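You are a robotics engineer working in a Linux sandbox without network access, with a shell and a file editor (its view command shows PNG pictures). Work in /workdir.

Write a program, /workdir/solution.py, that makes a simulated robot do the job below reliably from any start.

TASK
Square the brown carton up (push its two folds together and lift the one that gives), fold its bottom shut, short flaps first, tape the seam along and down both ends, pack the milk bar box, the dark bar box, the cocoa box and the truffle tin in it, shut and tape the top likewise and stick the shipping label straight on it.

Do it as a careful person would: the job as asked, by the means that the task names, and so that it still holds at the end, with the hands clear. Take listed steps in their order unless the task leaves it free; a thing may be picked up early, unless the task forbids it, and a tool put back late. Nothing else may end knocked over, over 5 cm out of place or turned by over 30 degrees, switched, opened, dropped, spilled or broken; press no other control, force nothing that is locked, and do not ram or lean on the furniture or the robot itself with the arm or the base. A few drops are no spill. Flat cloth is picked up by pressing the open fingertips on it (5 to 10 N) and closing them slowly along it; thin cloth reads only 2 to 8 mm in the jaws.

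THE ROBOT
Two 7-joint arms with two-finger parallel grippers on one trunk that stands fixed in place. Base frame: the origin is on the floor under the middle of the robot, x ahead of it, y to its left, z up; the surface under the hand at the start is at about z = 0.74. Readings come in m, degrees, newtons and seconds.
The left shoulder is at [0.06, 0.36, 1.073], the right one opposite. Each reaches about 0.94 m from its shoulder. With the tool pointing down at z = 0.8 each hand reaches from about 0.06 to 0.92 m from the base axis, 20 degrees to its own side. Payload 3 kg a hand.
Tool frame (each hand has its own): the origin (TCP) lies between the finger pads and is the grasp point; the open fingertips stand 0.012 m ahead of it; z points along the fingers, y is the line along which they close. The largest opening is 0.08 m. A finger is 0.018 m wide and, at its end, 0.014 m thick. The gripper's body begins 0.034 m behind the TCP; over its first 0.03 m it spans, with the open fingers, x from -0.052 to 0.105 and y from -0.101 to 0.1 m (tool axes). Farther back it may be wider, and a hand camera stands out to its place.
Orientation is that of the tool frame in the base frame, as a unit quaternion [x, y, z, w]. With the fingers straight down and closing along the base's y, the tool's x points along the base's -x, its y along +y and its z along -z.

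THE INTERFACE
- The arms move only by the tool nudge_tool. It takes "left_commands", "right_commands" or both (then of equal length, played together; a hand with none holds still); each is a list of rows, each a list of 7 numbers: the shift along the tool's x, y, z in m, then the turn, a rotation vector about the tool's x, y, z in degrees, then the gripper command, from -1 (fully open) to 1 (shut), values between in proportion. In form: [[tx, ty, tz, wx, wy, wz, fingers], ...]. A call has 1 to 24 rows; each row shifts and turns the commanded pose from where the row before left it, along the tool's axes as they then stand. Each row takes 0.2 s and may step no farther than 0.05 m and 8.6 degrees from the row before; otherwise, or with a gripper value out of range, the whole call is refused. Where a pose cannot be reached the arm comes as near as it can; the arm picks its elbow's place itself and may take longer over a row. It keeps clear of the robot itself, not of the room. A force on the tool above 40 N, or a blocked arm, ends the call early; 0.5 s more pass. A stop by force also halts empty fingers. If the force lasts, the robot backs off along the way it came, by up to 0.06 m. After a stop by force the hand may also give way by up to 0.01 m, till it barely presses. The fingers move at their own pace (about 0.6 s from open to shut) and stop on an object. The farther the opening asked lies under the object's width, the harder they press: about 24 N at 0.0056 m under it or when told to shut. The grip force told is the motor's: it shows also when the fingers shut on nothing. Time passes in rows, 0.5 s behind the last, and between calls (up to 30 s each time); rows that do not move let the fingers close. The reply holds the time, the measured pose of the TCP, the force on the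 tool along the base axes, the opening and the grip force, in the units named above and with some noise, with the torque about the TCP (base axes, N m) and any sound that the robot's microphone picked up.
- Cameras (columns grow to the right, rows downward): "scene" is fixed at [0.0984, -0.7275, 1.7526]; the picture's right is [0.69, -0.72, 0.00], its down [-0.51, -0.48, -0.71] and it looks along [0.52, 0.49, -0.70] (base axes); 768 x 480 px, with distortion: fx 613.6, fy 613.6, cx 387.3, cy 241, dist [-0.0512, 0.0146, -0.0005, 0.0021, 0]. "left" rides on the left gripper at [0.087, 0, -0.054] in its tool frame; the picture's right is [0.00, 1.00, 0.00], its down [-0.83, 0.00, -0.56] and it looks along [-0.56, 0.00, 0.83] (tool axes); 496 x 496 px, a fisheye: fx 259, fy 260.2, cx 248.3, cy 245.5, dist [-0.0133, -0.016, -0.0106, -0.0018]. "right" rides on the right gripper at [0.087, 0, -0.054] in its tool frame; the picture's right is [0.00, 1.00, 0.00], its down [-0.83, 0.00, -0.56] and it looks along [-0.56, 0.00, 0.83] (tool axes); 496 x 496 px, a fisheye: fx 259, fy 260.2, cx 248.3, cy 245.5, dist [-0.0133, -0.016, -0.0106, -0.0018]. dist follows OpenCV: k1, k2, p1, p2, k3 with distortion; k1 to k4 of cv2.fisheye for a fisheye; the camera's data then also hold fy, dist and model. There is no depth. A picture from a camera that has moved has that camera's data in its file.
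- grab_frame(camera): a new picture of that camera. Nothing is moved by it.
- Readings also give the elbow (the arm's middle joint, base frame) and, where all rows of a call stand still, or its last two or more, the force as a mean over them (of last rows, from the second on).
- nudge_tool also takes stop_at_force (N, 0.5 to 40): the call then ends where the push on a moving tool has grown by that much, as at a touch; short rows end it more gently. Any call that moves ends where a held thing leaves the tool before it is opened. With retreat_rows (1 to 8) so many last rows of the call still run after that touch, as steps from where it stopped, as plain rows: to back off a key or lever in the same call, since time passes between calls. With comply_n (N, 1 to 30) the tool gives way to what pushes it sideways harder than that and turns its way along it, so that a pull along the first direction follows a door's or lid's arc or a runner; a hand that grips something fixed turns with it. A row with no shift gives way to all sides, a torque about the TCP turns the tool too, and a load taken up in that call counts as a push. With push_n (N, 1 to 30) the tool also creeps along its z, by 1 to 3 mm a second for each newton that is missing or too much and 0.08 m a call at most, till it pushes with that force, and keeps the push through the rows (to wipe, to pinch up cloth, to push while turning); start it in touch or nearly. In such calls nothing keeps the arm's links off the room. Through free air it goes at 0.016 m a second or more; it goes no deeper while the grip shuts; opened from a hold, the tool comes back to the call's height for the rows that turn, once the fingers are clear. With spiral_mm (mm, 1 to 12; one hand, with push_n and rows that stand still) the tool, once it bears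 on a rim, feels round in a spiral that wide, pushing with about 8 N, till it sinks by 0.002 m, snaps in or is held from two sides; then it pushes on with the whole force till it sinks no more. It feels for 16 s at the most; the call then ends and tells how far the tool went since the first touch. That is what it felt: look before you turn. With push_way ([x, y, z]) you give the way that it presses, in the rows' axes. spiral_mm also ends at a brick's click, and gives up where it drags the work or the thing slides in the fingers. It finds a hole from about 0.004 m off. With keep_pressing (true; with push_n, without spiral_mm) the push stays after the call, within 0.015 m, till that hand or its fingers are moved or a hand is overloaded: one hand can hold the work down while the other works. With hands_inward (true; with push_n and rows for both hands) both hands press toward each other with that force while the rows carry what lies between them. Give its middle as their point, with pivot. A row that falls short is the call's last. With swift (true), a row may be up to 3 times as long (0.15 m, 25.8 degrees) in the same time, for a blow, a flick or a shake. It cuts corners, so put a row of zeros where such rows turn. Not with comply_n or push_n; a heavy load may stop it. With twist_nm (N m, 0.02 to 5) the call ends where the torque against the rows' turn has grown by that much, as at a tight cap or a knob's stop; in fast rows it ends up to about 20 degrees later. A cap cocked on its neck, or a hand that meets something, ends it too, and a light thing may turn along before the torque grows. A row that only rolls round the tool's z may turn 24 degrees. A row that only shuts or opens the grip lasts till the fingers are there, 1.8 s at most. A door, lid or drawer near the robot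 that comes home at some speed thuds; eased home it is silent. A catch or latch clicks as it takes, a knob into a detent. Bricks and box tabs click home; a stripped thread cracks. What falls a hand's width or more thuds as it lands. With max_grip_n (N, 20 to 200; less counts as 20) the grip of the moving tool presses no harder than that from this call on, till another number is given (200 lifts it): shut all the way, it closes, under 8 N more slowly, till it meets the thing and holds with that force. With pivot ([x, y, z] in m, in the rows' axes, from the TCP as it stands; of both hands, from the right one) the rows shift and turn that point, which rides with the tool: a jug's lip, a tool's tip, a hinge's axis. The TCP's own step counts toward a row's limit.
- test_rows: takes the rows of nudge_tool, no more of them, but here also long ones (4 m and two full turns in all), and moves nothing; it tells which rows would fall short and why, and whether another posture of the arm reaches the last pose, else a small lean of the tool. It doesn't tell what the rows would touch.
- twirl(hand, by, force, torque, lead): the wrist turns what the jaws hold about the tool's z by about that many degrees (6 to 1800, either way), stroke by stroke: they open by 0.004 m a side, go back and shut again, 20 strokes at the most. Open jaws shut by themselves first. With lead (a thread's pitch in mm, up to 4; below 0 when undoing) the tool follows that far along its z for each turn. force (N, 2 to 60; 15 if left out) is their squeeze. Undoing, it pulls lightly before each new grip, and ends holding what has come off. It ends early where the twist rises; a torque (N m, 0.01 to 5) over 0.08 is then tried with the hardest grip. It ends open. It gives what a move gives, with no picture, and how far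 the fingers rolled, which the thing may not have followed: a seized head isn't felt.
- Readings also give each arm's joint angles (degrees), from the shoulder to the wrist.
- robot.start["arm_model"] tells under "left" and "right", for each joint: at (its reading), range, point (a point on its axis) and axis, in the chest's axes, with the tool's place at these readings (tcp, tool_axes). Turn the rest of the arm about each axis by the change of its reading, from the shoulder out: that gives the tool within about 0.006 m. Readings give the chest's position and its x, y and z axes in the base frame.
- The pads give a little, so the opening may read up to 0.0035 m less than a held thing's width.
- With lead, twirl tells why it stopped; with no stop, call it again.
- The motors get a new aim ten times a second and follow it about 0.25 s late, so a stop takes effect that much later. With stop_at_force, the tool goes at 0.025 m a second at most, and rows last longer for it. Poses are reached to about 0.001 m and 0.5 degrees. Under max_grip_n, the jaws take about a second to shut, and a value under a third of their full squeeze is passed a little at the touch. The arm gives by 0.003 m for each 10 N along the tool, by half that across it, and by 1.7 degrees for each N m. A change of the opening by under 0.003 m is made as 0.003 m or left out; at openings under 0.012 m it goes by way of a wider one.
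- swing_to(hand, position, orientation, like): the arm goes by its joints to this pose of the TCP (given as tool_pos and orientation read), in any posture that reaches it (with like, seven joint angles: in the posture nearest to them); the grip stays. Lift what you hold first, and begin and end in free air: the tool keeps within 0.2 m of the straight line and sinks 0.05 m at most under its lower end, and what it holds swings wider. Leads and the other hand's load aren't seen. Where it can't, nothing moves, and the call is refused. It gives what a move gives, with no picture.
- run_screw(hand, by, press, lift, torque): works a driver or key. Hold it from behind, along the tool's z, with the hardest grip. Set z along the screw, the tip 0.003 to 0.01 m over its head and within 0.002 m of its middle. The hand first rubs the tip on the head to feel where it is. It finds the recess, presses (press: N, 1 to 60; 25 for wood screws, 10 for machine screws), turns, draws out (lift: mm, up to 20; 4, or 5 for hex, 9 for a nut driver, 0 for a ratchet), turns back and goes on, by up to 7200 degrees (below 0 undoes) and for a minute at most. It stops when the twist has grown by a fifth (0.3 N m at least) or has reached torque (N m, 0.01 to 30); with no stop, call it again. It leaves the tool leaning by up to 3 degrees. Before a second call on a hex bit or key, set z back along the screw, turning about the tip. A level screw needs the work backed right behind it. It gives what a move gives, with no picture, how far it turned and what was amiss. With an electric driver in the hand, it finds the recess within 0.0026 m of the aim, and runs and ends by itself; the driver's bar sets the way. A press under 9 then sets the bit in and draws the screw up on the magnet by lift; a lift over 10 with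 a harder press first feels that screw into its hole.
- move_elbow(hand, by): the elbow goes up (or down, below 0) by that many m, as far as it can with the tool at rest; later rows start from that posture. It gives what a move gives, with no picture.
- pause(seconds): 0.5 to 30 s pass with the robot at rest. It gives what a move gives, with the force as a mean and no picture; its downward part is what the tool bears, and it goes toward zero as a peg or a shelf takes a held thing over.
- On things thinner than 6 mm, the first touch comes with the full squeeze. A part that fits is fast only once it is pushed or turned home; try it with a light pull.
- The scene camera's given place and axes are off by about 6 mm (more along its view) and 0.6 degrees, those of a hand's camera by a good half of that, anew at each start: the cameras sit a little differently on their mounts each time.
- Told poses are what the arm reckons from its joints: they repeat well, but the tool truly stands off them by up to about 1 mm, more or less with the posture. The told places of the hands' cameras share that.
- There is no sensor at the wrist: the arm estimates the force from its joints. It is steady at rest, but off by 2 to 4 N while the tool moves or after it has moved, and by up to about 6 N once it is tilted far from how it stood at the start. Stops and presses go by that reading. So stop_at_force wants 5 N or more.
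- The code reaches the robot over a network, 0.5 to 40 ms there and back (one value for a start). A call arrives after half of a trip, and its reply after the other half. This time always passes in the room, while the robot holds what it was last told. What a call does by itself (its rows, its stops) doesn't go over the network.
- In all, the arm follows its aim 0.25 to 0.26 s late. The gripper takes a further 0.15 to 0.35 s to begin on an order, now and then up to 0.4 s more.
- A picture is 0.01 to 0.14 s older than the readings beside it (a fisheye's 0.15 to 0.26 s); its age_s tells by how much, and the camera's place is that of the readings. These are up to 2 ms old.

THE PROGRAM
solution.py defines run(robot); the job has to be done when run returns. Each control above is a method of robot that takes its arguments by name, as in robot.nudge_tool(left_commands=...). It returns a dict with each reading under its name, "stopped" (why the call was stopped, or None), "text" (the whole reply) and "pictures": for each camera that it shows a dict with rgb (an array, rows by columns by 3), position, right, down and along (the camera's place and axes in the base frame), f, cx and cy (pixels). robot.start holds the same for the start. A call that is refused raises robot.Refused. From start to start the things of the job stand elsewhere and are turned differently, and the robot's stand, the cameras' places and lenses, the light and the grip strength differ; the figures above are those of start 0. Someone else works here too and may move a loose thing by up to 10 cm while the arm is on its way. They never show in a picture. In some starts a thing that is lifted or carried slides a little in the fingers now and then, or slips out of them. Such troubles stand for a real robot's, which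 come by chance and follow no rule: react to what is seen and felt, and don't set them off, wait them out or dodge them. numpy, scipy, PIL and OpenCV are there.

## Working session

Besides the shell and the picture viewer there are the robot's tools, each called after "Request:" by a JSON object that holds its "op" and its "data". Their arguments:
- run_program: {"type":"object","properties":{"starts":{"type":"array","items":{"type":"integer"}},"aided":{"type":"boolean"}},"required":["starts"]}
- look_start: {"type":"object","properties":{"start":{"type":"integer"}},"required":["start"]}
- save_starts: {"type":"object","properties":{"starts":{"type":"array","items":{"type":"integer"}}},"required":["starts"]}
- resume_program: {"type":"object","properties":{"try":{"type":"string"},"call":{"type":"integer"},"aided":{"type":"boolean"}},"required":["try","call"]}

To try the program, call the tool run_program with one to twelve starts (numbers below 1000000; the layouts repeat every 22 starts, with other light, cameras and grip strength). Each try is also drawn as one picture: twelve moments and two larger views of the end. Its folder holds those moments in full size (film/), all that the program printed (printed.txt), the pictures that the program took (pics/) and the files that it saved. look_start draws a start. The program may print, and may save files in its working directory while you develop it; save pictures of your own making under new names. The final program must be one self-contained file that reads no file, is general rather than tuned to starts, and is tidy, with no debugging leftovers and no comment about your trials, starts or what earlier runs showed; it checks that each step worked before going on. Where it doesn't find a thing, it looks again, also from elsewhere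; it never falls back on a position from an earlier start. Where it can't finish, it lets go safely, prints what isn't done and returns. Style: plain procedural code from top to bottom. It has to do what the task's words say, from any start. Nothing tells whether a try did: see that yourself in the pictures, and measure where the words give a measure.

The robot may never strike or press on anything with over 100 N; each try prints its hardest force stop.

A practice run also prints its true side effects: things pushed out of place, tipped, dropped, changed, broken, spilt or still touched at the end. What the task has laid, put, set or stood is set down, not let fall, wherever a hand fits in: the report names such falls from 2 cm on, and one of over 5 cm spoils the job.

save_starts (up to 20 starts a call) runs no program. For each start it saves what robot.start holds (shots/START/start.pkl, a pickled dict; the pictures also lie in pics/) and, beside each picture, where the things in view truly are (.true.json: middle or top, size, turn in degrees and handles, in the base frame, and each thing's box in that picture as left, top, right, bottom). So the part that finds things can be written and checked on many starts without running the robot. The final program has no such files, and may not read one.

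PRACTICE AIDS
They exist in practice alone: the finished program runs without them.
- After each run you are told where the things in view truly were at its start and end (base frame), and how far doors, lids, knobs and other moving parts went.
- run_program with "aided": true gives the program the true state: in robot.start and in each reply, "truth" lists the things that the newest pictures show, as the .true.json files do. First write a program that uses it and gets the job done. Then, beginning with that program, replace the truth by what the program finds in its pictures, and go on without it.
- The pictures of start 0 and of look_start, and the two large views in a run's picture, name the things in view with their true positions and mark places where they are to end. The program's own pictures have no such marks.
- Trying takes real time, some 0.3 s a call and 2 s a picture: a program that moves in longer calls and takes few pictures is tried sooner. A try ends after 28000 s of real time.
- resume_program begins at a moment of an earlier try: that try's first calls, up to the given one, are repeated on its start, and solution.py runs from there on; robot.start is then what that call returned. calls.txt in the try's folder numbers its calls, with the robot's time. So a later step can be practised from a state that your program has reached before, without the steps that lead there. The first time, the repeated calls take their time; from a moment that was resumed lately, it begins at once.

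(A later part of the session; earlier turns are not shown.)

Request:
{"op": "run_program", "data": {"starts": [52,53,54,55,56,57,58,59,60,61,62,63], "aided": true}}

```text
start 52: the program ran to its end; ended at 1036 s after 621 calls; force stops 0; side effects: none; picture: runs/094_start52/film.png
truly, at the start (base frame, m): brown carton middle [0.664, -0.25, 0.742], turned -61.0 degrees; milk bar box middle [0.599, 0.072, 0.758], turned -100.0 degrees; brown carton inside top [0.625, -0.271, 0.818], turned -61.0 degrees; dark bar box middle [0.808, 0.117, 0.758], turned 159.0 degrees; cocoa box middle [0.691, 0.033, 0.758], turned -112.0 degrees; truffle tin middle [0.793, -0.021, 0.758], turned -18.0 degrees; shipping label middle [0.91, -0.05, 0.815], turned -101.0 degrees; brown carton left wall middle [0.647, -0.219, 0.748], turned to 2.0 degrees (shut 90.0, open 0.0); brown carton left bottom flap middle [0.572, -0.26, 0.748], turned to 0.0 degrees (shut 90.0, open 0.0); brown carton front bottom flap middle [0.586, -0.293, 0.742], turned to 0.0 degrees (shut 90.0, open 0.0); brown carton left top flap middle [0.721, -0.178, 0.748], turned to 0.0 degrees (shut 90.0, open 0.0); brown carton back wall middle [0.737, -0.381, 0.751], turned to 178.0 degrees (shut 90.0, open 0.0); brown carton back bottom flap middle [0.659, -0.424, 0.751], turned to 0.0 degrees (shut 90.0, open 0.0); brown carton front top flap middle [0.741, -0.206, 0.742], turned to 0.0 degrees (shut 90.0, open 0.0); brown carton right wall middle [0.754, -0.411, 0.744], turned to 2.0 degrees (shut 90.0, open 0.0); brown carton back top flap middle [0.814, -0.337, 0.751], turned to 0.0 degrees (shut 90.0, open 0.0)
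truly, at the end (base frame, m): brown carton middle [0.663, -0.272, 0.792], turned 161.0 degrees; shipping label middle [0.692, -0.162, 0.845], turned -108.0 degrees; brown carton front top flap middle [0.675, -0.236, 0.843], turned to 90.2 degrees (shut 90.0, open 0.0); brown carton right top flap middle [0.616, -0.174, 0.839], turned to 89.9 degrees (shut 90.0, open 0.0); brown carton back top flap middle [0.696, -0.161, 0.843], turned to 90.2 degrees (shut 90.0, open 0.0); brown carton right wall middle [0.58, -0.162, 0.792], turned to 88.1 degrees (shut 90.0, open 0.0); brown carton left top flap middle [0.755, -0.224, 0.839], turned to 89.9 degrees (shut 90.0, open 0.0); brown carton back wall middle [0.708, -0.125, 0.792], turned to 91.9 degrees (shut 90.0, open 0.0); brown carton left wall middle [0.791, -0.235, 0.792], turned to 88.1 degrees (shut 90.0, open 0.0)
truly, parts that move: brown carton left wall turns from 90 (shut) to 0 (open) degrees: 2 at the start, 2 to 134.4 on the way, 88.1 at the end; brown carton left bottom flap turns from 90 (shut) to 0 (open) degrees: 0 at the start, 0 to 124.3 on the way, 89.7 at the end; brown carton front bottom flap turns from 90 (shut) to 0 (open) degrees: 0 at the start, -61.5 to 90.3 on the way, 90 at the end; brown carton left top flap turns from 90 (shut) to 0 (open) degrees: 0 at the start, -89.2 to 131.5 on the way, 89.9 at the end; brown carton back wall turns from 90 (shut) to 0 (open) degrees: 178 at the start, 45.6 to 178 on the way, 91.9 at the end; brown carton back bottom flap turns from 90 (shut) to 0 (open) degrees: 0 at the start, -61.3 to 90.3 on the way, 90 at the end; brown carton front top flap turns from 90 (shut) to 0 (open) degrees: 0 at the start, -79.6 to 90.3 on the way, 90.2 at the end;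 brown carton right wall turns from 90 (shut) to 0 (open) degrees: 2 at the start, 2 to 134.4 on the way, 88.1 at the end
The carton is packed, taped and labelled.

start 53: the program ran to its end; ended at 718 s after 476 calls; force stops 0; side effects: none; picture: runs/094_start53/film.png
truly, at the start (base frame, m): brown carton middle [0.709, -0.14, 0.742], turned -67.0 degrees; milk bar box middle [0.669, 0.102, 0.758], turned -146.0 degrees; brown carton inside top [0.668, -0.158, 0.818], turned -67.0 degrees; dark bar box middle [0.808, 0.071, 0.758], turned 86.0 degrees; cocoa box middle [0.743, 0.303, 0.758], turned 69.0 degrees; truffle tin middle [0.748, 0.207, 0.758], turned 90.0 degrees; shipping label middle [0.925, 0.176, 0.815], turned -101.0 degrees; brown carton back bottom flap middle [0.685, -0.313, 0.751], turned to 0.0 degrees (shut 90.0, open 0.0); brown carton front bottom flap middle [0.628, -0.175, 0.742], turned to 0.0 degrees (shut 90.0, open 0.0); brown carton left bottom flap middle [0.618, -0.141, 0.748], turned to 0.0 degrees (shut 90.0, open 0.0); brown carton back wall middle [0.767, -0.279, 0.751], turned to 178.0 degrees (shut 90.0, open 0.0); brown carton left wall middle [0.696, -0.108, 0.748], turned to 2.0 degrees (shut 90.0, open 0.0); brown carton back top flap middle [0.849, -0.244, 0.751], turned to 0.0 degrees (shut 90.0, open 0.0); brown carton front top flap middle [0.791, -0.106, 0.742], turned to 0.0 degrees (shut 90.0, open 0.0); brown carton left top flap middle [0.774, -0.075, 0.748], turned to 0.0 degrees (shut 90.0, open 0.0); red tape gun middle [0.836, -0.527, 0.769], turned 7.0 degrees
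truly, at the end (base frame, m): brown carton middle [0.608, -0.242, 0.792], turned 147.0 degrees; milk bar box middle [0.684, -0.224, 0.765], turned -125.0 degrees; brown carton inside top [0.649, -0.178, 0.748], turned 147.0 degrees; dark bar box middle [0.59, -0.144, 0.765], turned -126.0 degrees; cocoa box middle [0.64, -0.188, 0.762], turned 57.0 degrees; truffle tin middle [0.748, 0.207, 0.758], turned 90.0 degrees; shipping label middle [0.925, 0.176, 0.815], turned -101.0 degrees; brown carton right top flap middle [0.53, -0.102, 0.866], turned to -44.6 degrees (shut 90.0, open 0.0); brown carton front top flap middle [0.595, -0.262, 0.873], turned to -38.6 degrees (shut 90.0, open 0.0); brown carton back top flap middle [0.698, -0.093, 0.875], turned to -32.5 degrees (shut 90.0, open 0.0); brown carton right wall middle [0.553, -0.116, 0.792], turned to 87.9 degrees (shut 90.0, open 0.0); brown carton left top flap middle [0.764, -0.251, 0.867], turned to -43.4 degrees (shut 90.0, open 0.0); brown carton back wall middle [0.687, -0.111, 0.792], turned to 92.1 degrees (shut 90.0, open 0.0); brown carton right bottom flap middle [0.586, -0.135, 0.745], turned to 89.7 degrees (shut 90.0, open 0.0); brown carton front bottom flap middle [0.628, -0.21, 0.742], turned to 90.0 degrees (shut 90.0, open 0.0); brown carton left wall middle [0.741, -0.237, 0.792], turned to 87.9 degrees (shut 90.0, open 0.0)
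truly, parts that move: brown carton back bottom flap turns from 90 (shut) to 0 (open) degrees: 0 at the start, -61.8 to 90.3 on the way, 90 at the end; brown carton front bottom flap turns from 90 (shut) to 0 (open) degrees: 0 at the start, -61.7 to 90.3 on the way, 90 at the end; brown carton left bottom flap turns from 90 (shut) to 0 (open) degrees: 0 at the start, -0.1 to 122.9 on the way, 89.7 at the end; brown carton back wall turns from 90 (shut) to 0 (open) degrees: 178 at the start, 45.6 to 178 on the way, 92.1 at the end; brown carton left wall turns from 90 (shut) to 0 (open) degrees: 2 at the start, 2 to 134.4 on the way, 87.9 at the end; brown carton back top flap turns from 90 (shut) to 0 (open) degrees: 0 at the start, -63.3 to 6.2 on the way, -32.5 at the end; brown carton front top flap turns from 90 (shut) to 0 (open) degrees: 0 at the start, -79.5 to 3.4 on the way, -38.6 at the end; brown carton left top flap turns from 90 (shut) to 0 (open) degrees: 0 at the start, -88.1 to 0 on the way, -43.4 at the end
pack: the left arm cannot reach a pose
pack: the left arm cannot reach a pose
pack: the left arm cannot reach a pose
pack: the left arm cannot reach a pose
pack: the left arm cannot reach a pose
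pack: the left arm cannot reach a pose
pack: the left arm cannot reach a pose
pack: the left arm cannot reach a pose
Not done: packing the cocoa box, packing the truffle tin, folding the short top flaps, sliding the carton back, folding the long top flaps, taping the top, sticking the label on.

start 54: the program ran to its end; ended at 987 s after 585 calls; force stops 0; side effects: none; picture: runs/094_start54/film.png
truly, at the start (base frame, m): brown carton middle [0.674, -0.276, 0.742], turned -73.0 degrees; milk bar box middle [0.638, -0.048, 0.758], turned 84.0 degrees; brown carton inside top [0.631, -0.289, 0.818], turned -73.0 degrees; dark bar box middle [0.624, 0.053, 0.758], turned -14.0 degrees; cocoa box middle [0.665, 0.183, 0.758], turned -142.0 degrees; truffle tin middle [0.873, 0.094, 0.758], turned -27.0 degrees; shipping label middle [0.849, -0.039, 0.815], turned -99.0 degrees; brown carton left bottom flap middle [0.583, -0.267, 0.748], turned to 0.0 degrees (shut 90.0, open 0.0); brown carton front bottom flap middle [0.589, -0.302, 0.742], turned to 0.0 degrees (shut 90.0, open 0.0); brown carton back bottom flap middle [0.633, -0.445, 0.751], turned to 0.0 degrees (shut 90.0, open 0.0); brown carton left wall middle [0.664, -0.242, 0.748], turned to 2.0 degrees (shut 90.0, open 0.0); brown carton right bottom flap middle [0.647, -0.478, 0.744], turned to -0.0 degrees (shut 90.0, open 0.0); brown carton back wall middle [0.718, -0.419, 0.751], turned to 178.0 degrees (shut 90.0, open 0.0); label feeder middle [0.875, -0.043, 0.777], turned -99.0 degrees; brown carton left top flap middle [0.745, -0.217, 0.748], turned to 0.0 degrees (shut 90.0, open 0.0); brown carton front top flap middle [0.759, -0.25, 0.742], turned to 0.0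 degrees (shut 90.0, open 0.0)
truly, at the end (base frame, m): brown carton middle [0.597, -0.234, 0.792], turned 143.0 degrees; milk bar box middle [0.68, -0.219, 0.765], turned 53.0 degrees; brown carton inside top [0.643, -0.172, 0.748], turned 143.0 degrees; dark bar box middle [0.587, -0.148, 0.765], turned -127.0 degrees; cocoa box middle [0.635, -0.179, 0.762], turned 53.0 degrees; truffle tin middle [0.674, 0.005, 0.758], turned 137.0 degrees; shipping label middle [0.849, -0.039, 0.815], turned -99.0 degrees; brown carton front top flap middle [0.583, -0.253, 0.873], turned to -39.2 degrees (shut 90.0, open 0.0); brown carton back top flap middle [0.696, -0.092, 0.876], turned to -29.1 degrees (shut 90.0, open 0.0); brown carton right top flap middle [0.529, -0.088, 0.867], turned to -44.2 degrees (shut 90.0, open 0.0); brown carton back wall middle [0.684, -0.107, 0.792], turned to 92.5 degrees (shut 90.0, open 0.0); brown carton right wall middle [0.551, -0.103, 0.792], turned to 87.5 degrees (shut 90.0, open 0.0); brown carton left top flap middle [0.752, -0.252, 0.866], turned to -44.3 degrees (shut 90.0, open 0.0); brown carton right bottom flap middle [0.583, -0.125, 0.745], turned to 89.8 degrees (shut 90.0, open 0.0); label feeder middle [0.875, -0.043, 0.777], turned -99.0 degrees; brown carton back bottom flap middle [0.661, -0.138, 0.742], turned to 90.0 degrees (shut 90.0, open 0.0)
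truly, parts that move: brown carton left bottom flap turns from 90 (shut) to 0 (open) degrees: 0 at the start, 0 to 123.8 on the way, 89.7 at the end; brown carton front bottom flap turns from 90 (shut) to 0 (open) degrees: 0 at the start, -61.6 to 90.3 on the way, 90.1 at the end; brown carton back bottom flap turns from 90 (shut) to 0 (open) degrees: 0 at the start, -61.4 to 90.3 on the way, 90 at the end; brown carton left wall turns from 90 (shut) to 0 (open) degrees: 2 at the start, 2 to 134.5 on the way, 87.5 at the end; brown carton right bottom flap turns from 90 (shut) to 0 (open) degrees: -0 at the start, -0 to 129.6 on the way, 89.8 at the end; brown carton back wall turns from 90 (shut) to 0 (open) degrees: 178 at the start, 45.5 to 178 on the way, 92.5 at the end; brown carton left top flap turns from 90 (shut) to 0 (open) degrees: 0 at the start, -89.1 to 0 on the way, -44.3 at the end; brown carton front top flap turns from 90 (shut) to 0 (open) degrees: 0 at the start, -79.7 to 3.6 on the way, -39.2 at the end
tape_seam: a move was stopped: stopped in row 8 (right hand): the held thing left the tool; the commanded pose is now the measured one
pack: a move was stopped: stopped in row 6 (left hand): the held thing left the tool; the commanded pose is now the measured one
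pack: the truffle tin lies where it cannot be taken
pack: the truffle tin lies where it cannot be taken
pack: the truffle tin lies where it cannot be taken
pack: the truffle tin lies where it cannot be taken
pack: the truffle tin lies where it cannot be taken
pack: the truffle tin lies where it cannot be taken
pack: the truffle tin lies where it cannot be taken
Not done: packing the truffle tin, folding the short top flaps, sliding the carton back, folding the long top flaps, taping the top, sticking the label on.

start 55: the program ran to its end; ended at 1041 s after 622 calls; force stops 0; side effects: none; picture: runs/094_start55/film.png
truly, at the start (base frame, m): brown carton middle [0.724, -0.2, 0.742], turned -84.0 degrees; milk bar box middle [0.609, 0.029, 0.758], turned 110.0 degrees; brown carton inside top [0.679, -0.204, 0.818], turned -84.0 degrees; dark bar box middle [0.73, 0.03, 0.758], turned 166.0 degrees; cocoa box middle [0.711, 0.191, 0.758], turned 106.0 degrees; truffle tin middle [0.608, 0.157, 0.758], turned -12.0 degrees; shipping label middle [0.909, 0.049, 0.815], turned -90.0 degrees; brown carton back bottom flap middle [0.65, -0.358, 0.751], turned to 0.0 degrees (shut 90.0, open 0.0); brown carton front bottom flap middle [0.635, -0.208, 0.742], turned to 0.0 degrees (shut 90.0, open 0.0); brown carton left bottom flap middle [0.636, -0.173, 0.748], turned to 0.0 degrees (shut 90.0, open 0.0); brown carton right bottom flap middle [0.658, -0.392, 0.744], turned to -0.0 degrees (shut 90.0, open 0.0); brown carton back wall middle [0.739, -0.349, 0.751], turned to 178.0 degrees (shut 90.0, open 0.0); brown carton left wall middle [0.72, -0.165, 0.748], turned to 2.0 degrees (shut 90.0, open 0.0); brown carton right wall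 middle [0.742, -0.384, 0.744], turned to 2.0 degrees (shut 90.0, open 0.0); brown carton back top flap middle [0.827, -0.34, 0.751], turned to 0.0 degrees (shut 90.0, open 0.0); brown carton front top flap middle [0.812, -0.191, 0.742], turned to 0.0 degrees (shut 90.0, open 0.0)
truly, at the end (base frame, m): brown carton middle [0.666, -0.274, 0.792], turned 162.0 degrees; shipping label middle [0.701, -0.166, 0.845], turned -109.0 degrees; brown carton front top flap middle [0.678, -0.238, 0.843], turned to 90.2 degrees (shut 90.0, open 0.0); brown carton right top flap middle [0.618, -0.175, 0.839], turned to 89.9 degrees (shut 90.0, open 0.0); brown carton back top flap middle [0.696, -0.163, 0.843], turned to 90.2 degrees (shut 90.0, open 0.0); brown carton left top flap middle [0.757, -0.225, 0.839], turned to 89.9 degrees (shut 90.0, open 0.0); brown carton right wall middle [0.581, -0.165, 0.792], turned to 87.5 degrees (shut 90.0, open 0.0); brown carton back wall middle [0.709, -0.126, 0.792], turned to 92.5 degrees (shut 90.0, open 0.0)
truly, parts that move: brown carton back bottom flap turns from 90 (shut) to 0 (open) degrees: 0 at the start, -61.7 to 90.3 on the way, 90 at the end; brown carton front bottom flap turns from 90 (shut) to 0 (open) degrees: 0 at the start, -61.9 to 90.3 on the way, 90 at the end; brown carton left bottom flap turns from 90 (shut) to 0 (open) degrees: 0 at the start, 0 to 122.3 on the way, 89.7 at the end; brown carton right bottom flap turns from 90 (shut) to 0 (open) degrees: -0 at the start, -0 to 129.7 on the way, 89.7 at the end; brown carton back wall turns from 90 (shut) to 0 (open) degrees: 178 at the start, 45 to 178 on the way, 92.5 at the end; brown carton left wall turns from 90 (shut) to 0 (open) degrees: 2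 at the start, 2 to 135 on the way, 87.5 at the end; brown carton right wall turns from 90 (shut) to 0 (open) degrees: 2 at the start, 2 to 135 on the way, 87.5 at the end; brown carton back top flap turns from 90 (shut) to 0 (open) degrees: 0 at the start, -61.6 to 90.3 on the way, 90.2 at the end
The carton is packed, taped and labelled.

start 56: the program ran to its end; ended at 1160 s after 692 calls; force stops 0; side effects: none; picture: runs/094_start56/film.png
truly, at the start (base frame, m): brown carton middle [0.732, -0.157, 0.742], turned -94.0 degrees; milk bar box middle [0.641, 0.049, 0.758], turned 100.0 degrees; brown carton inside top [0.687, -0.154, 0.818], turned -94.0 degrees; dark bar box middle [0.76, 0.071, 0.758], turned 165.0 degrees; cocoa box middle [0.837, 0.226, 0.758], turned -38.0 degrees; truffle tin middle [0.71, 0.228, 0.758], turned -72.0 degrees; shipping label middle [0.88, 0.1, 0.815], turned -90.0 degrees; brown carton left bottom flap middle [0.65, -0.116, 0.748], turned to 0.0 degrees (shut 90.0, open 0.0); brown carton front bottom flap middle [0.643, -0.15, 0.742], turned to 0.0 degrees (shut 90.0, open 0.0); brown carton left wall middle [0.734, -0.122, 0.748], turned to 2.0 degrees (shut 90.0, open 0.0); brown carton back bottom flap middle [0.632, -0.3, 0.751], turned to 0.0 degrees (shut 90.0, open 0.0); brown carton back wall middle [0.721, -0.306, 0.751], turned to 178.0 degrees (shut 90.0, open 0.0); brown carton left top flap middle [0.819, -0.128, 0.748], turned to 0.0 degrees (shut 90.0, open 0.0); brown carton front top flap middle [0.82, -0.164, 0.742], turned to 0.0 degrees (shut 90.0, open 0.0); brown carton back top flap middle [0.809, -0.313, 0.751], turned to 0.0 degrees (shut 90.0, open 0.0); red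 tape gun middle [0.764, -0.516, 0.769], turned 10.0 degrees
truly, at the end (base frame, m): brown carton middle [0.664, -0.275, 0.792], turned 162.0 degrees; shipping label middle [0.695, -0.167, 0.845], turned -109.0 degrees; brown carton front top flap middle [0.675, -0.238, 0.843], turned to 90.2 degrees (shut 90.0, open 0.0); brown carton right top flap middle [0.615, -0.176, 0.839], turned to 89.9 degrees (shut 90.0, open 0.0); brown carton back top flap middle [0.693, -0.163, 0.843], turned to 90.2 degrees (shut 90.0, open 0.0); brown carton left top flap middle [0.754, -0.225, 0.839], turned to 89.9 degrees (shut 90.0, open 0.0); brown carton right wall middle [0.578, -0.166, 0.792], turned to 87.5 degrees (shut 90.0, open 0.0); brown carton back wall middle [0.705, -0.127, 0.792], turned to 92.5 degrees (shut 90.0, open 0.0)
truly, parts that move: brown carton left bottom flap turns from 90 (shut) to 0 (open) degrees: 0 at the start, 0 to 122.5 on the way, 89.7 at the end; brown carton front bottom flap turns from 90 (shut) to 0 (open) degrees: 0 at the start, -61.7 to 90.3 on the way, 90 at the end; brown carton left wall turns from 90 (shut) to 0 (open) degrees: 2 at the start, 2 to 133.6 on the way, 87.5 at the end; brown carton back bottom flap turns from 90 (shut) to 0 (open) degrees: 0 at the start, -61.1 to 90.3 on the way, 90 at the end; brown carton back wall turns from 90 (shut) to 0 (open) degrees: 178 at the start, 46.4 to 178 on the way, 92.5 at the end; brown carton left top flap turns from 90 (shut) to 0 (open) degrees: 0 at the start, -88.3 to 131.1 on the way, 89.9 at the end; brown carton front top flap turns from 90 (shut) to 0 (open) degrees: 0 at the start, -80.5 to 90.3 on the way, 90.2 at the end; brown carton back top flap turns from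 90 (shut) to 0 (open) degrees: 0 at the start, -60.7 to 90.3 on the way, 90.2 at the end
tape_seam: a move was stopped: stopped in row 8 (right hand): the held thing left the tool; the commanded pose is now the measured one
pack: a move was stopped: stopped in row 4 (left hand): the held thing left the tool; the commanded pose is now the measured one
The carton is packed, taped and labelled.

start 57: the program ran to its end; ended at 1084 s after 647 calls; force stops 0; side effects: none; picture: runs/094_start57/film.png
truly, at the start (base frame, m): brown carton middle [0.718, -0.19, 0.742], turned -106.0 degrees; milk bar box middle [0.666, 0.006, 0.758], turned -111.0 degrees; brown carton inside top [0.675, -0.177, 0.818], turned -106.0 degrees; dark bar box middle [0.763, 0.044, 0.758], turned 103.0 degrees; cocoa box middle [0.75, 0.247, 0.758], turned 126.0 degrees; truffle tin middle [0.639, 0.156, 0.758], turned 87.0 degrees; shipping label middle [0.875, 0.068, 0.815], turned -121.0 degrees; brown carton back bottom flap middle [0.591, -0.309, 0.751], turned to 0.0 degrees (shut 90.0, open 0.0); brown carton right bottom flap middle [0.585, -0.344, 0.744], turned to -0.0 degrees (shut 90.0, open 0.0); brown carton front bottom flap middle [0.633, -0.165, 0.742], turned to 0.0 degrees (shut 90.0, open 0.0); brown carton back wall middle [0.676, -0.334, 0.751], turned to 178.0 degrees (shut 90.0, open 0.0); brown carton left bottom flap middle [0.646, -0.132, 0.748], turned to 0.0 degrees (shut 90.0, open 0.0); brown carton right wall middle [0.666, -0.368, 0.744], turned to 2.0 degrees (shut 90.0, open 0.0); brown carton left wall middle [0.728, -0.156, 0.748], turned to 2.0 degrees (shut 90.0, open 0.0); brown carton back top flap middle [0.761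, -0.359, 0.751], turned to 0.0 degrees (shut 90.0, open 0.0); brown carton right top flap middle [0.748, -0.391, 0.744], turned to -0.0 degrees (shut 90.0, open 0.0)
truly, at the end (base frame, m): brown carton middle [0.666, -0.274, 0.792], turned 161.0 degrees; shipping label middle [0.7, -0.165, 0.845], turned -109.0 degrees; brown carton front top flap middle [0.678, -0.238, 0.843], turned to 90.2 degrees (shut 90.0, open 0.0); brown carton right top flap middle [0.618, -0.175, 0.839], turned to 89.9 degrees (shut 90.0, open 0.0); brown carton back top flap middle [0.697, -0.163, 0.843], turned to 90.2 degrees (shut 90.0, open 0.0); brown carton left top flap middle [0.757, -0.225, 0.839], turned to 89.9 degrees (shut 90.0, open 0.0); brown carton right wall middle [0.582, -0.164, 0.792], turned to 87.5 degrees (shut 90.0, open 0.0); brown carton back wall middle [0.709, -0.126, 0.792], turned to 92.5 degrees (shut 90.0, open 0.0); brown carton left wall middle [0.793, -0.236, 0.792], turned to 87.5 degrees (shut 90.0, open 0.0)
truly, parts that move: brown carton back bottom flap turns from 90 (shut) to 0 (open) degrees: 0 at the start, -62.1 to 90.3 on the way, 90 at the end; brown carton right bottom flap turns from 90 (shut) to 0 (open) degrees: -0 at the start, -0 to 129.3 on the way, 89.7 at the end; brown carton front bottom flap turns from 90 (shut) to 0 (open) degrees: 0 at the start, -61.5 to 90.3 on the way, 90 at the end; brown carton back wall turns from 90 (shut) to 0 (open) degrees: 178 at the start, 45 to 178 on the way, 92.5 at the end; brown carton left bottom flap turns from 90 (shut) to 0 (open) degrees: 0 at the start, 0 to 123.7 on the way, 89.7 at the end; brown carton right wall turns from 90 (shut) to 0 (open) degrees: 2 at the start, 2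 to 135 on the way, 87.5 at the end; brown carton left wall turns from 90 (shut) to 0 (open) degrees: 2 at the start, 2 to 135 on the way, 87.5 at the end; brown carton back top flap turns from 90 (shut) to 0 (open) degrees: 0 at the start, -61.4 to 90.3 on the way, 90.2 at the end
The carton is packed, taped and labelled.

start 58: the program ran to its end; ended at 1190 s after 719 calls; force stops 3, the hardest at 40 N; side effects: none; picture: runs/094_start58/film.png
truly, at the start (base frame, m): brown carton middle [0.672, -0.282, 0.742], turned -57.0 degrees; milk bar box middle [0.676, -0.032, 0.758], turned -86.0 degrees; brown carton inside top [0.634, -0.307, 0.818], turned -57.0 degrees; dark bar box middle [0.762, 0.002, 0.758], turned 98.0 degrees; cocoa box middle [0.817, 0.198, 0.758], turned 51.0 degrees; truffle tin middle [0.679, 0.141, 0.758], turned -85.0 degrees; shipping label middle [0.863, 0.006, 0.815], turned -106.0 degrees; brown carton left bottom flap middle [0.581, -0.3, 0.748], turned to 0.0 degrees (shut 90.0, open 0.0); brown carton left wall middle [0.652, -0.253, 0.748], turned to 2.0 degrees (shut 90.0, open 0.0); brown carton front bottom flap middle [0.597, -0.331, 0.742], turned to 0.0 degrees (shut 90.0, open 0.0); brown carton left top flap middle [0.723, -0.206, 0.748], turned to 0.0 degrees (shut 90.0, open 0.0); brown carton front top flap middle [0.746, -0.233, 0.742], turned to 0.0 degrees (shut 90.0, open 0.0); brown carton back bottom flap middle [0.68, -0.456, 0.751], turned to 0.0 degrees (shut 90.0, open 0.0); brown carton back wall middle [0.754, -0.407, 0.751], turned to 178.0 degrees (shut 90.0, open 0.0); brown carton right bottom flap middle [0.703, -0.483, 0.744], turned to -0.0 degrees (shut 90.0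, open 0.0)
truly, at the end (base frame, m): brown carton middle [0.663, -0.272, 0.792], turned 162.0 degrees; shipping label middle [0.697, -0.167, 0.845], turned -109.0 degrees; brown carton front top flap middle [0.676, -0.236, 0.843], turned to 90.2 degrees (shut 90.0, open 0.0); brown carton right top flap middle [0.615, -0.173, 0.839], turned to 89.9 degrees (shut 90.0, open 0.0); brown carton back top flap middle [0.694, -0.161, 0.843], turned to 90.2 degrees (shut 90.0, open 0.0); brown carton left top flap middle [0.754, -0.223, 0.839], turned to 89.9 degrees (shut 90.0, open 0.0); brown carton right wall middle [0.579, -0.163, 0.792], turned to 87.5 degrees (shut 90.0, open 0.0); brown carton back wall middle [0.706, -0.124, 0.792], turned to 92.5 degrees (shut 90.0, open 0.0); brown carton left wall middle [0.791, -0.233, 0.792], turned to 87.5 degrees (shut 90.0, open 0.0)
truly, parts that move: brown carton left bottom flap turns from 90 (shut) to 0 (open) degrees: 0 at the start, 0 to 124.1 on the way, 89.7 at the end; brown carton left wall turns from 90 (shut) to 0 (open) degrees: 2 at the start, 2 to 134.4 on the way, 87.5 at the end; brown carton front bottom flap turns from 90 (shut) to 0 (open) degrees: 0 at the start, -61.2 to 90.3 on the way, 90 at the end; brown carton left top flap turns from 90 (shut) to 0 (open) degrees: 0 at the start, -90.2 to 130.5 on the way, 89.9 at the end; brown carton front top flap turns from 90 (shut) to 0 (open) degrees: 0 at the start, -79.8 to 90.3 on the way, 90.2 at the end; brown carton back bottom flap turns from 90 (shut) to 0 (open) degrees: 0 at the start, -61.7 to 90.3 on the way, 90 at the end; brown carton back wall turns from 90 (shut) to 0 (open) degrees: 178 at the start, 45.6 to 178 on the way, 92.5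 at the end; brown carton right bottom flap turns from 90 (shut) to 0 (open) degrees: -0 at the start, -0.6 to 131.7 on the way, 89.7 at the end
erect: a move was stopped: stopped in row 9 (left hand): the force on the tool passed its limit at 40 N (the readings are from after the stop); the commanded pose is now the measured one
erect: a move was stopped: stopped in row 9 (left hand): the force on the tool passed its limit at 40 N (the readings are from after the stop); the commanded pose is now the measured one
erect: a move was stopped: stopped in row 9 (left hand): the force on the tool passed its limit at 40 N (the readings are from after the stop); the commanded pose is now the measured one
The carton is packed, taped and labelled.

start 59: the program ran to its end; ended at 1003 s after 600 calls; force stops 0; side effects: none; picture: runs/094_start59/film.png
truly, at the start (base frame, m): brown carton middle [0.733, -0.249, 0.742], turned -105.0 degrees; milk bar box middle [0.612, -0.054, 0.758], turned 168.0 degrees; brown carton inside top [0.69, -0.237, 0.818], turned -105.0 degrees; dark bar box middle [0.629, 0.101, 0.758], turned 88.0 degrees; cocoa box middle [0.759, 0.147, 0.758], turned 29.0 degrees; truffle tin middle [0.753, 0.037, 0.758], turned 132.0 degrees; shipping label middle [0.858, -0.004, 0.815], turned -89.0 degrees; brown carton back bottom flap middle [0.608, -0.37, 0.751], turned to 0.0 degrees (shut 90.0, open 0.0); brown carton front bottom flap middle [0.647, -0.225, 0.742], turned to 0.0 degrees (shut 90.0, open 0.0); brown carton left bottom flap middle [0.66, -0.192, 0.748], turned to 0.0 degrees (shut 90.0, open 0.0); brown carton right bottom flap middle [0.602, -0.404, 0.744], turned to -0.0 degrees (shut 90.0,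 open 0.0); brown carton back wall middle [0.693, -0.393, 0.751], turned to 178.0 degrees (shut 90.0, open 0.0); brown carton left wall middle [0.742, -0.215, 0.748], turned to 2.0 degrees (shut 90.0, open 0.0); brown carton right wall middle [0.684, -0.427, 0.744], turned to 2.0 degrees (shut 90.0, open 0.0); brown carton back top flap middle [0.779, -0.417, 0.751], turned to 0.0 degrees (shut 90.0, open 0.0); brown carton front top flap middle [0.819, -0.272, 0.742], turned to 0.0 degrees (shut 90.0, open 0.0)
truly, at the end (base frame, m): brown carton middle [0.663, -0.272, 0.792], turned 161.0 degrees; shipping label middle [0.697, -0.165, 0.845], turned -109.0 degrees; brown carton front top flap middle [0.676, -0.235, 0.843], turned to 90.2 degrees (shut 90.0, open 0.0); brown carton right top flap middle [0.616, -0.173, 0.839], turned to 89.9 degrees (shut 90.0, open 0.0); brown carton back top flap middle [0.694, -0.16, 0.843], turned to 90.2 degrees (shut 90.0, open 0.0); brown carton left top flap middle [0.754, -0.223, 0.839], turned to 89.9 degrees (shut 90.0, open 0.0); brown carton right wall middle [0.579, -0.162, 0.792], turned to 87.5 degrees (shut 90.0, open 0.0); brown carton back wall middle [0.706, -0.124, 0.792], turned to 92.5 degrees (shut 90.0, open 0.0); brown carton left wall middle [0.791, -0.233, 0.792], turned to 87.5 degrees (shut 90.0, open 0.0)
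truly, parts that move: brown carton back bottom flap turns from 90 (shut) to 0 (open) degrees: 0 at the start, -61.5 to 90.3 on the way, 90 at the end; brown carton front bottom flap turns from 90 (shut) to 0 (open) degrees: 0 at the start, -61.8 to 90.3 on the way, 90 at the end; brown carton left bottom flap turns from 90 (shut) to 0 (open) degrees: 0 at the start, 0 to 123.7 on the way, 89.7 at the end; brown carton right bottom flap turns from 90 (shut) to 0 (open) degrees: -0 at the start, -0 to 129.6 on the way, 89.7 at the end; brown carton back wall turns from 90 (shut) to 0 (open) degrees: 178 at the start, 45.8 to 178 on the way, 92.5 at the end; brown carton left wall turns from 90 (shut) to 0 (open) degrees: 2 at the start, 2 to 134.2 on the way, 87.5 at the end; brown carton right wall turns from 90 (shut) to 0 (open) degrees: 2 at the start, 2 to 134.2 on the way, 87.5 at the end; brown carton back top flap turns from 90 (shut) to 0 (open) degrees: 0 at the start, -61.7 to 90.3 on the way, 90.2 at the end
The carton is packed, taped and labelled.

start 60: the program ran to its end; ended at 1013 s after 598 calls; force stops 0; side effects: none; picture: runs/094_start60/film.png
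truly, at the start (base frame, m): brown carton middle [0.667, -0.185, 0.742], turned -88.0 degrees; milk bar box middle [0.634, 0.059, 0.758], turned 135.0 degrees; brown carton inside top [0.623, -0.187, 0.818], turned -88.0 degrees; dark bar box middle [0.764, 0.0, 0.758], turned -165.0 degrees; cocoa box middle [0.858, 0.211, 0.758], turned -155.0 degrees; truffle tin middle [0.712, 0.261, 0.758], turned 69.0 degrees; shipping label middle [0.904, 0.036, 0.815], turned -104.0 degrees; brown carton back bottom flap middle [0.585, -0.338, 0.751], turned to 0.0 degrees (shut 90.0, open 0.0); brown carton front bottom flap middle [0.579, -0.189, 0.742], turned to 0.0 degrees (shut 90.0, open 0.0); brown carton left bottom flap middle [0.581, -0.153, 0.748], turned to 0.0 degrees (shut 90.0, open 0.0); brown carton right bottom flap middle [0.59, -0.373, 0.744], turned to -0.0 degrees (shut 90.0, open 0.0); brown carton back wall middle [0.674, -0.334, 0.751], turned to 178.0 degrees (shut 90.0, open 0.0); brown carton left wall middle [0.666, -0.15, 0.748], turned to 2.0 degrees (shut 90.0, open 0.0); brown carton right wall middle [0.675, -0.37, 0.744], turned to 2.0 degrees (shut 90.0, open 0.0); brown carton back top flap middle [0.763, -0.331, 0.751], turned to 0.0 degrees (shut 90.0, open 0.0); brown carton front top flap middle [0.756, -0.181, 0.742], turned to 0.0 degrees (shut 90.0, open 0.0)
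truly, at the end (base frame, m): brown carton middle [0.666, -0.272, 0.792], turned 161.0 degrees; shipping label middle [0.698, -0.163, 0.845], turned -108.0 degrees; brown carton front top flap middle [0.678, -0.236, 0.843], turned to 90.2 degrees (shut 90.0, open 0.0); brown carton right top flap middle [0.618, -0.173, 0.839], turned to 89.9 degrees (shut 90.0, open 0.0); brown carton back top flap middle [0.697, -0.16, 0.843], turned to 90.2 degrees (shut 90.0, open 0.0); brown carton left top flap middle [0.757, -0.223, 0.839], turned to 89.9 degrees (shut 90.0, open 0.0); brown carton right wall middle [0.581, -0.162, 0.792], turned to 87.5 degrees (shut 90.0, open 0.0); brown carton back wall middle [0.709, -0.124, 0.792], turned to 92.5 degrees (shut 90.0, open 0.0); brown carton left wall middle [0.793, -0.233, 0.792], turned to 87.5 degrees (shut 90.0, open 0.0)
truly, parts that move: brown carton back bottom flap turns from 90 (shut) to 0 (open) degrees: 0 at the start, -61.8 to 90.3 on the way, 90 at the end; brown carton front bottom flap turns from 90 (shut) to 0 (open) degrees: 0 at the start, -61.7 to 90.3 on the way, 90 at the end; brown carton left bottom flap turns from 90 (shut) to 0 (open) degrees: 0 at the start, 0 to 123.2 on the way, 89.7 at the end; brown carton right bottom flap turns from 90 (shut) to 0 (open) degrees: -0 at the start, -0 to 130.1 on the way, 89.7 at the end; brown carton back wall turns from 90 (shut) to 0 (open) degrees: 178 at the start, 45.9 to 178 on the way, 92.5 at the end; brown carton left wall turns from 90 (shut) to 0 (open) degrees: 2 at the start, 2 to 134.1 on the way, 87.5 at the end; brown carton right wall turns from 90 (shut) to 0 (open) degrees: 2 at the start, 2 to 134.1 on the way, 87.5 at the end; brown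 carton back top flap turns from 90 (shut) to 0 (open) degrees: 0 at the start, -62 to 90.3 on the way, 90.2 at the end
The carton is packed, taped and labelled.

start 61: the program ran to its end; ended at 1014 s after 598 calls; force stops 0; side effects: none; picture: runs/094_start61/film.png
truly, at the start (base frame, m): brown carton middle [0.746, -0.183, 0.742], turned -103.0 degrees; milk bar box middle [0.626, 0.053, 0.758], turned 130.0 degrees; brown carton inside top [0.702, -0.173, 0.818], turned -103.0 degrees; dark bar box middle [0.763, 0.004, 0.758], turned 101.0 degrees; cocoa box middle [0.764, 0.173, 0.758], turned -64.0 degrees; truffle tin middle [0.644, 0.233, 0.758], turned 41.0 degrees; shipping label middle [0.876, 0.06, 0.815], turned -92.0 degrees; brown carton back bottom flap middle [0.626, -0.309, 0.751], turned to 0.0 degrees (shut 90.0, open 0.0); brown carton front bottom flap middle [0.659, -0.163, 0.742], turned to 0.0 degrees (shut 90.0, open 0.0); brown carton right bottom flap middle [0.622, -0.344, 0.744], turned to -0.0 degrees (shut 90.0, open 0.0); brown carton left bottom flap middle [0.671, -0.13, 0.748], turned to 0.0 degrees (shut 90.0, open 0.0); brown carton back wall middle [0.712, -0.329, 0.751], turned to 178.0 degrees (shut 90.0, open 0.0); brown carton right wall middle [0.705, -0.364, 0.744], turned to 2.0 degrees (shut 90.0, open 0.0); brown carton left wall middle [0.754, -0.149, 0.748], turned to 2.0 degrees (shut 90.0, open 0.0); brown carton back top flap middle [0.799, -0.349, 0.751], turned to 0.0 degrees (shut 90.0, open 0.0); brown carton front top flap middle [0.832, -0.203, 0.742], turned to 0.0 degrees (shut 90.0, open 0.0)
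truly, at the end (base frame, m): brown carton middle [0.665, -0.271, 0.792], turned 162.0 degrees; shipping label middle [0.697, -0.164, 0.845], turned -109.0 degrees; brown carton front top flap middle [0.677, -0.235, 0.843], turned to 90.2 degrees (shut 90.0, open 0.0); brown carton right top flap middle [0.616, -0.172, 0.839], turned to 89.9 degrees (shut 90.0, open 0.0); brown carton back top flap middle [0.695, -0.159, 0.843], turned to 90.2 degrees (shut 90.0, open 0.0); brown carton left top flap middle [0.755, -0.221, 0.839], turned to 89.9 degrees (shut 90.0, open 0.0); brown carton right wall middle [0.58, -0.162, 0.792], turned to 87.5 degrees (shut 90.0, open 0.0); brown carton back wall middle [0.707, -0.123, 0.792], turned to 92.5 degrees (shut 90.0, open 0.0); brown carton left wall middle [0.792, -0.232, 0.792], turned to 87.5 degrees (shut 90.0, open 0.0)
truly, parts that move: brown carton back bottom flap turns from 90 (shut) to 0 (open) degrees: 0 at the start, -61.9 to 90.3 on the way, 90 at the end; brown carton front bottom flap turns from 90 (shut) to 0 (open) degrees: 0 at the start, -61.3 to 90.3 on the way, 90 at the end; brown carton right bottom flap turns from 90 (shut) to 0 (open) degrees: -0 at the start, -0 to 129.4 on the way, 89.7 at the end; brown carton left bottom flap turns from 90 (shut) to 0 (open) degrees: 0 at the start, 0 to 123 on the way, 89.7 at the end; brown carton back wall turns from 90 (shut) to 0 (open) degrees: 178 at the start, 45.4 to 178 on the way, 92.5 at the end; brown carton right wall turns from 90 (shut) to 0 (open) degrees: 2 at the start, 2 to 134.6 on the way, 87.5 at the end; brown carton left wall turns from 90 (shut) to 0 (open) degrees: 2 at the start, 2 to 134.6 on the way, 87.5 at the end; brown carton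 back top flap turns from 90 (shut) to 0 (open) degrees: 0 at the start, -61.9 to 90.3 on the way, 90.2 at the end
The carton is packed, taped and labelled.

start 62: the program ran to its end; ended at 1028 s after 599 calls; force stops 0; side effects: none; picture: runs/094_start62/film.png
truly, at the start (base frame, m): brown carton middle [0.758, -0.193, 0.742], turned -103.0 degrees; milk bar box middle [0.753, 0.143, 0.758], turned 15.0 degrees; brown carton inside top [0.715, -0.182, 0.818], turned -103.0 degrees; dark bar box middle [0.681, 0.031, 0.758], turned 62.0 degrees; cocoa box middle [0.762, 0.265, 0.758], turned 162.0 degrees; truffle tin middle [0.602, 0.138, 0.758], turned -7.0 degrees; shipping label middle [0.9, 0.054, 0.815], turned -100.0 degrees; brown carton back bottom flap middle [0.638, -0.318, 0.751], turned to 0.0 degrees (shut 90.0, open 0.0); brown carton front bottom flap middle [0.672, -0.172, 0.742], turned to 0.0 degrees (shut 90.0, open 0.0); brown carton right bottom flap middle [0.633, -0.353, 0.744], turned to -0.0 degrees (shut 90.0, open 0.0); brown carton left bottom flap middle [0.684, -0.139, 0.748], turned to 0.0 degrees (shut 90.0, open 0.0); brown carton back wall middle [0.724, -0.338, 0.751], turned to 178.0 degrees (shut 90.0, open 0.0); brown carton left wall middle [0.767, -0.158, 0.748], turned to 2.0 degrees (shut 90.0, open 0.0); brown carton back top flap middle [0.81, -0.359, 0.751], turned to 0.0 degrees (shut 90.0, open 0.0); brown carton front top flap middle [0.845, -0.213, 0.742], turned to 0.0 degrees (shut 90.0, open 0.0); brown carton left top flap middle [0.849, -0.178, 0.748], turned to 0.0 degrees (shut 90.0, open 0.0)
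truly, at the end (base frame, m): brown carton middle [0.663, -0.273, 0.792], turned 161.0 degrees; shipping label middle [0.699, -0.165, 0.845], turned -109.0 degrees; brown carton front top flap middle [0.675, -0.237, 0.843], turned to 90.2 degrees (shut 90.0, open 0.0); brown carton right top flap middle [0.615, -0.174, 0.839], turned to 89.9 degrees (shut 90.0, open 0.0); brown carton back top flap middle [0.694, -0.162, 0.843], turned to 90.2 degrees (shut 90.0, open 0.0); brown carton right wall middle [0.579, -0.163, 0.792], turned to 87.5 degrees (shut 90.0, open 0.0); brown carton back wall middle [0.706, -0.125, 0.792], turned to 92.5 degrees (shut 90.0, open 0.0)
truly, parts that move: brown carton back bottom flap turns from 90 (shut) to 0 (open) degrees: 0 at the start, -61.8 to 90.3 on the way, 90 at the end; brown carton front bottom flap turns from 90 (shut) to 0 (open) degrees: 0 at the start, -61.9 to 90.3 on the way, 90 at the end; brown carton right bottom flap turns from 90 (shut) to 0 (open) degrees: -0 at the start, -0 to 129 on the way, 89.7 at the end; brown carton left bottom flap turns from 90 (shut) to 0 (open) degrees: 0 at the start, -0.9 to 121.9 on the way, 89.7 at the end; brown carton back wall turns from 90 (shut) to 0 (open) degrees: 178 at the start, 45 to 178 on the way, 92.5 at the end; brown carton left wall turns from 90 (shut) to 0 (open) degrees: 2 at the start, 2 to 135 on the way, 87.5 at the end; brown carton back top flap turns from 90 (shut) to 0 (open) degrees: 0 at the start, -62.4 to 90.3 on the way, 90.2 at the end; brown carton front top flap turns from 90 (shut) to 0 (open) degrees: 0 at the start, -80 to 90.3 on the way, 90.2 at the end
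The carton is packed, taped and labelled.

start 63: the program ran to its end; ended at 1033 s after 617 calls; force stops 0; side effects: none; picture: runs/094_start63/film.png
truly, at the start (base frame, m): brown carton middle [0.73, -0.175, 0.742], turned -90.0 degrees; milk bar box middle [0.603, 0.048, 0.758], turned -75.0 degrees; brown carton inside top [0.685, -0.175, 0.818], turned -90.0 degrees; dark bar box middle [0.687, 0.228, 0.758], turned -33.0 degrees; cocoa box middle [0.799, 0.175, 0.758], turned -68.0 degrees; truffle tin middle [0.71, 0.04, 0.758], turned 24.0 degrees; shipping label middle [0.88, 0.05, 0.815], turned -90.0 degrees; brown carton back bottom flap middle [0.641, -0.325, 0.751], turned to 0.0 degrees (shut 90.0, open 0.0); brown carton right bottom flap middle [0.645, -0.36, 0.744], turned to -0.0 degrees (shut 90.0, open 0.0); brown carton back wall middle [0.73, -0.325, 0.751], turned to 178.0 degrees (shut 90.0, open 0.0); brown carton front bottom flap middle [0.641, -0.175, 0.742], turned to 0.0 degrees (shut 90.0, open 0.0); brown carton left bottom flap middle [0.645, -0.14, 0.748], turned to 0.0 degrees (shut 90.0, open 0.0); brown carton left wall middle [0.73, -0.14, 0.748], turned to 2.0 degrees (shut 90.0, open 0.0); brown carton back top flap middle [0.819, -0.325, 0.751], turned to 0.0 degrees (shut 90.0, open 0.0); brown carton front top flap middle [0.819, -0.175, 0.742], turned to 0.0 degrees (shut 90.0, open 0.0); brown carton left top flap middle [0.815, -0.14, 0.748], turned to 0.0 degrees (shut 90.0, open 0.0)
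truly, at the end (base frame, m): brown carton middle [0.668, -0.272, 0.792], turned 163.0 degrees; shipping label middle [0.699, -0.165, 0.845], turned -107.0 degrees; brown carton front top flap middle [0.679, -0.235, 0.843], turned to 90.2 degrees (shut 90.0, open 0.0); brown carton right top flap middle [0.617, -0.174, 0.839], turned to 89.9 degrees (shut 90.0, open 0.0); brown carton back top flap middle [0.696, -0.16, 0.843], turned to 90.2 degrees (shut 90.0, open 0.0); brown carton left top flap middle [0.757, -0.22, 0.839], turned to 89.9 degrees (shut 90.0, open 0.0); brown carton right wall middle [0.581, -0.164, 0.792], turned to 87.4 degrees (shut 90.0, open 0.0); brown carton back wall middle [0.707, -0.123, 0.792], turned to 92.6 degrees (shut 90.0, open 0.0); brown carton left wall middle [0.794, -0.23, 0.792], turned to 87.4 degrees (shut 90.0, open 0.0)
truly, parts that move: brown carton back bottom flap turns from 90 (shut) to 0 (open) degrees: 0 at the start, -61.3 to 90.3 on the way, 90 at the end; brown carton right bottom flap turns from 90 (shut) to 0 (open) degrees: -0 at the start, -0 to 129 on the way, 89.7 at the end; brown carton back wall turns from 90 (shut) to 0 (open) degrees: 178 at the start, 46.3 to 178 on the way, 92.6 at the end; brown carton front bottom flap turns from 90 (shut) to 0 (open) degrees: 0 at the start, -61.6 to 90.3 on the way, 90 at the end; brown carton left bottom flap turns from 90 (shut) to 0 (open) degrees: 0 at the start, 0 to 123.9 on the way, 89.7 at the end; brown carton left wall turns from 90 (shut) to 0 (open) degrees: 2 at the start, 2 to 133.7 on the way, 87.4 at the end; brown carton back top flap turns from 90 (shut) to 0 (open) degrees: 0 at the start, -61.6 to 90.3 on the way, 90.2 at the end; brown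 carton front top flap turns from 90 (shut) to 0 (open) degrees: 0 at the start, -79.9 to 90.3 on the way, 90.2 at the end
The carton is packed, taped and labelled.
```

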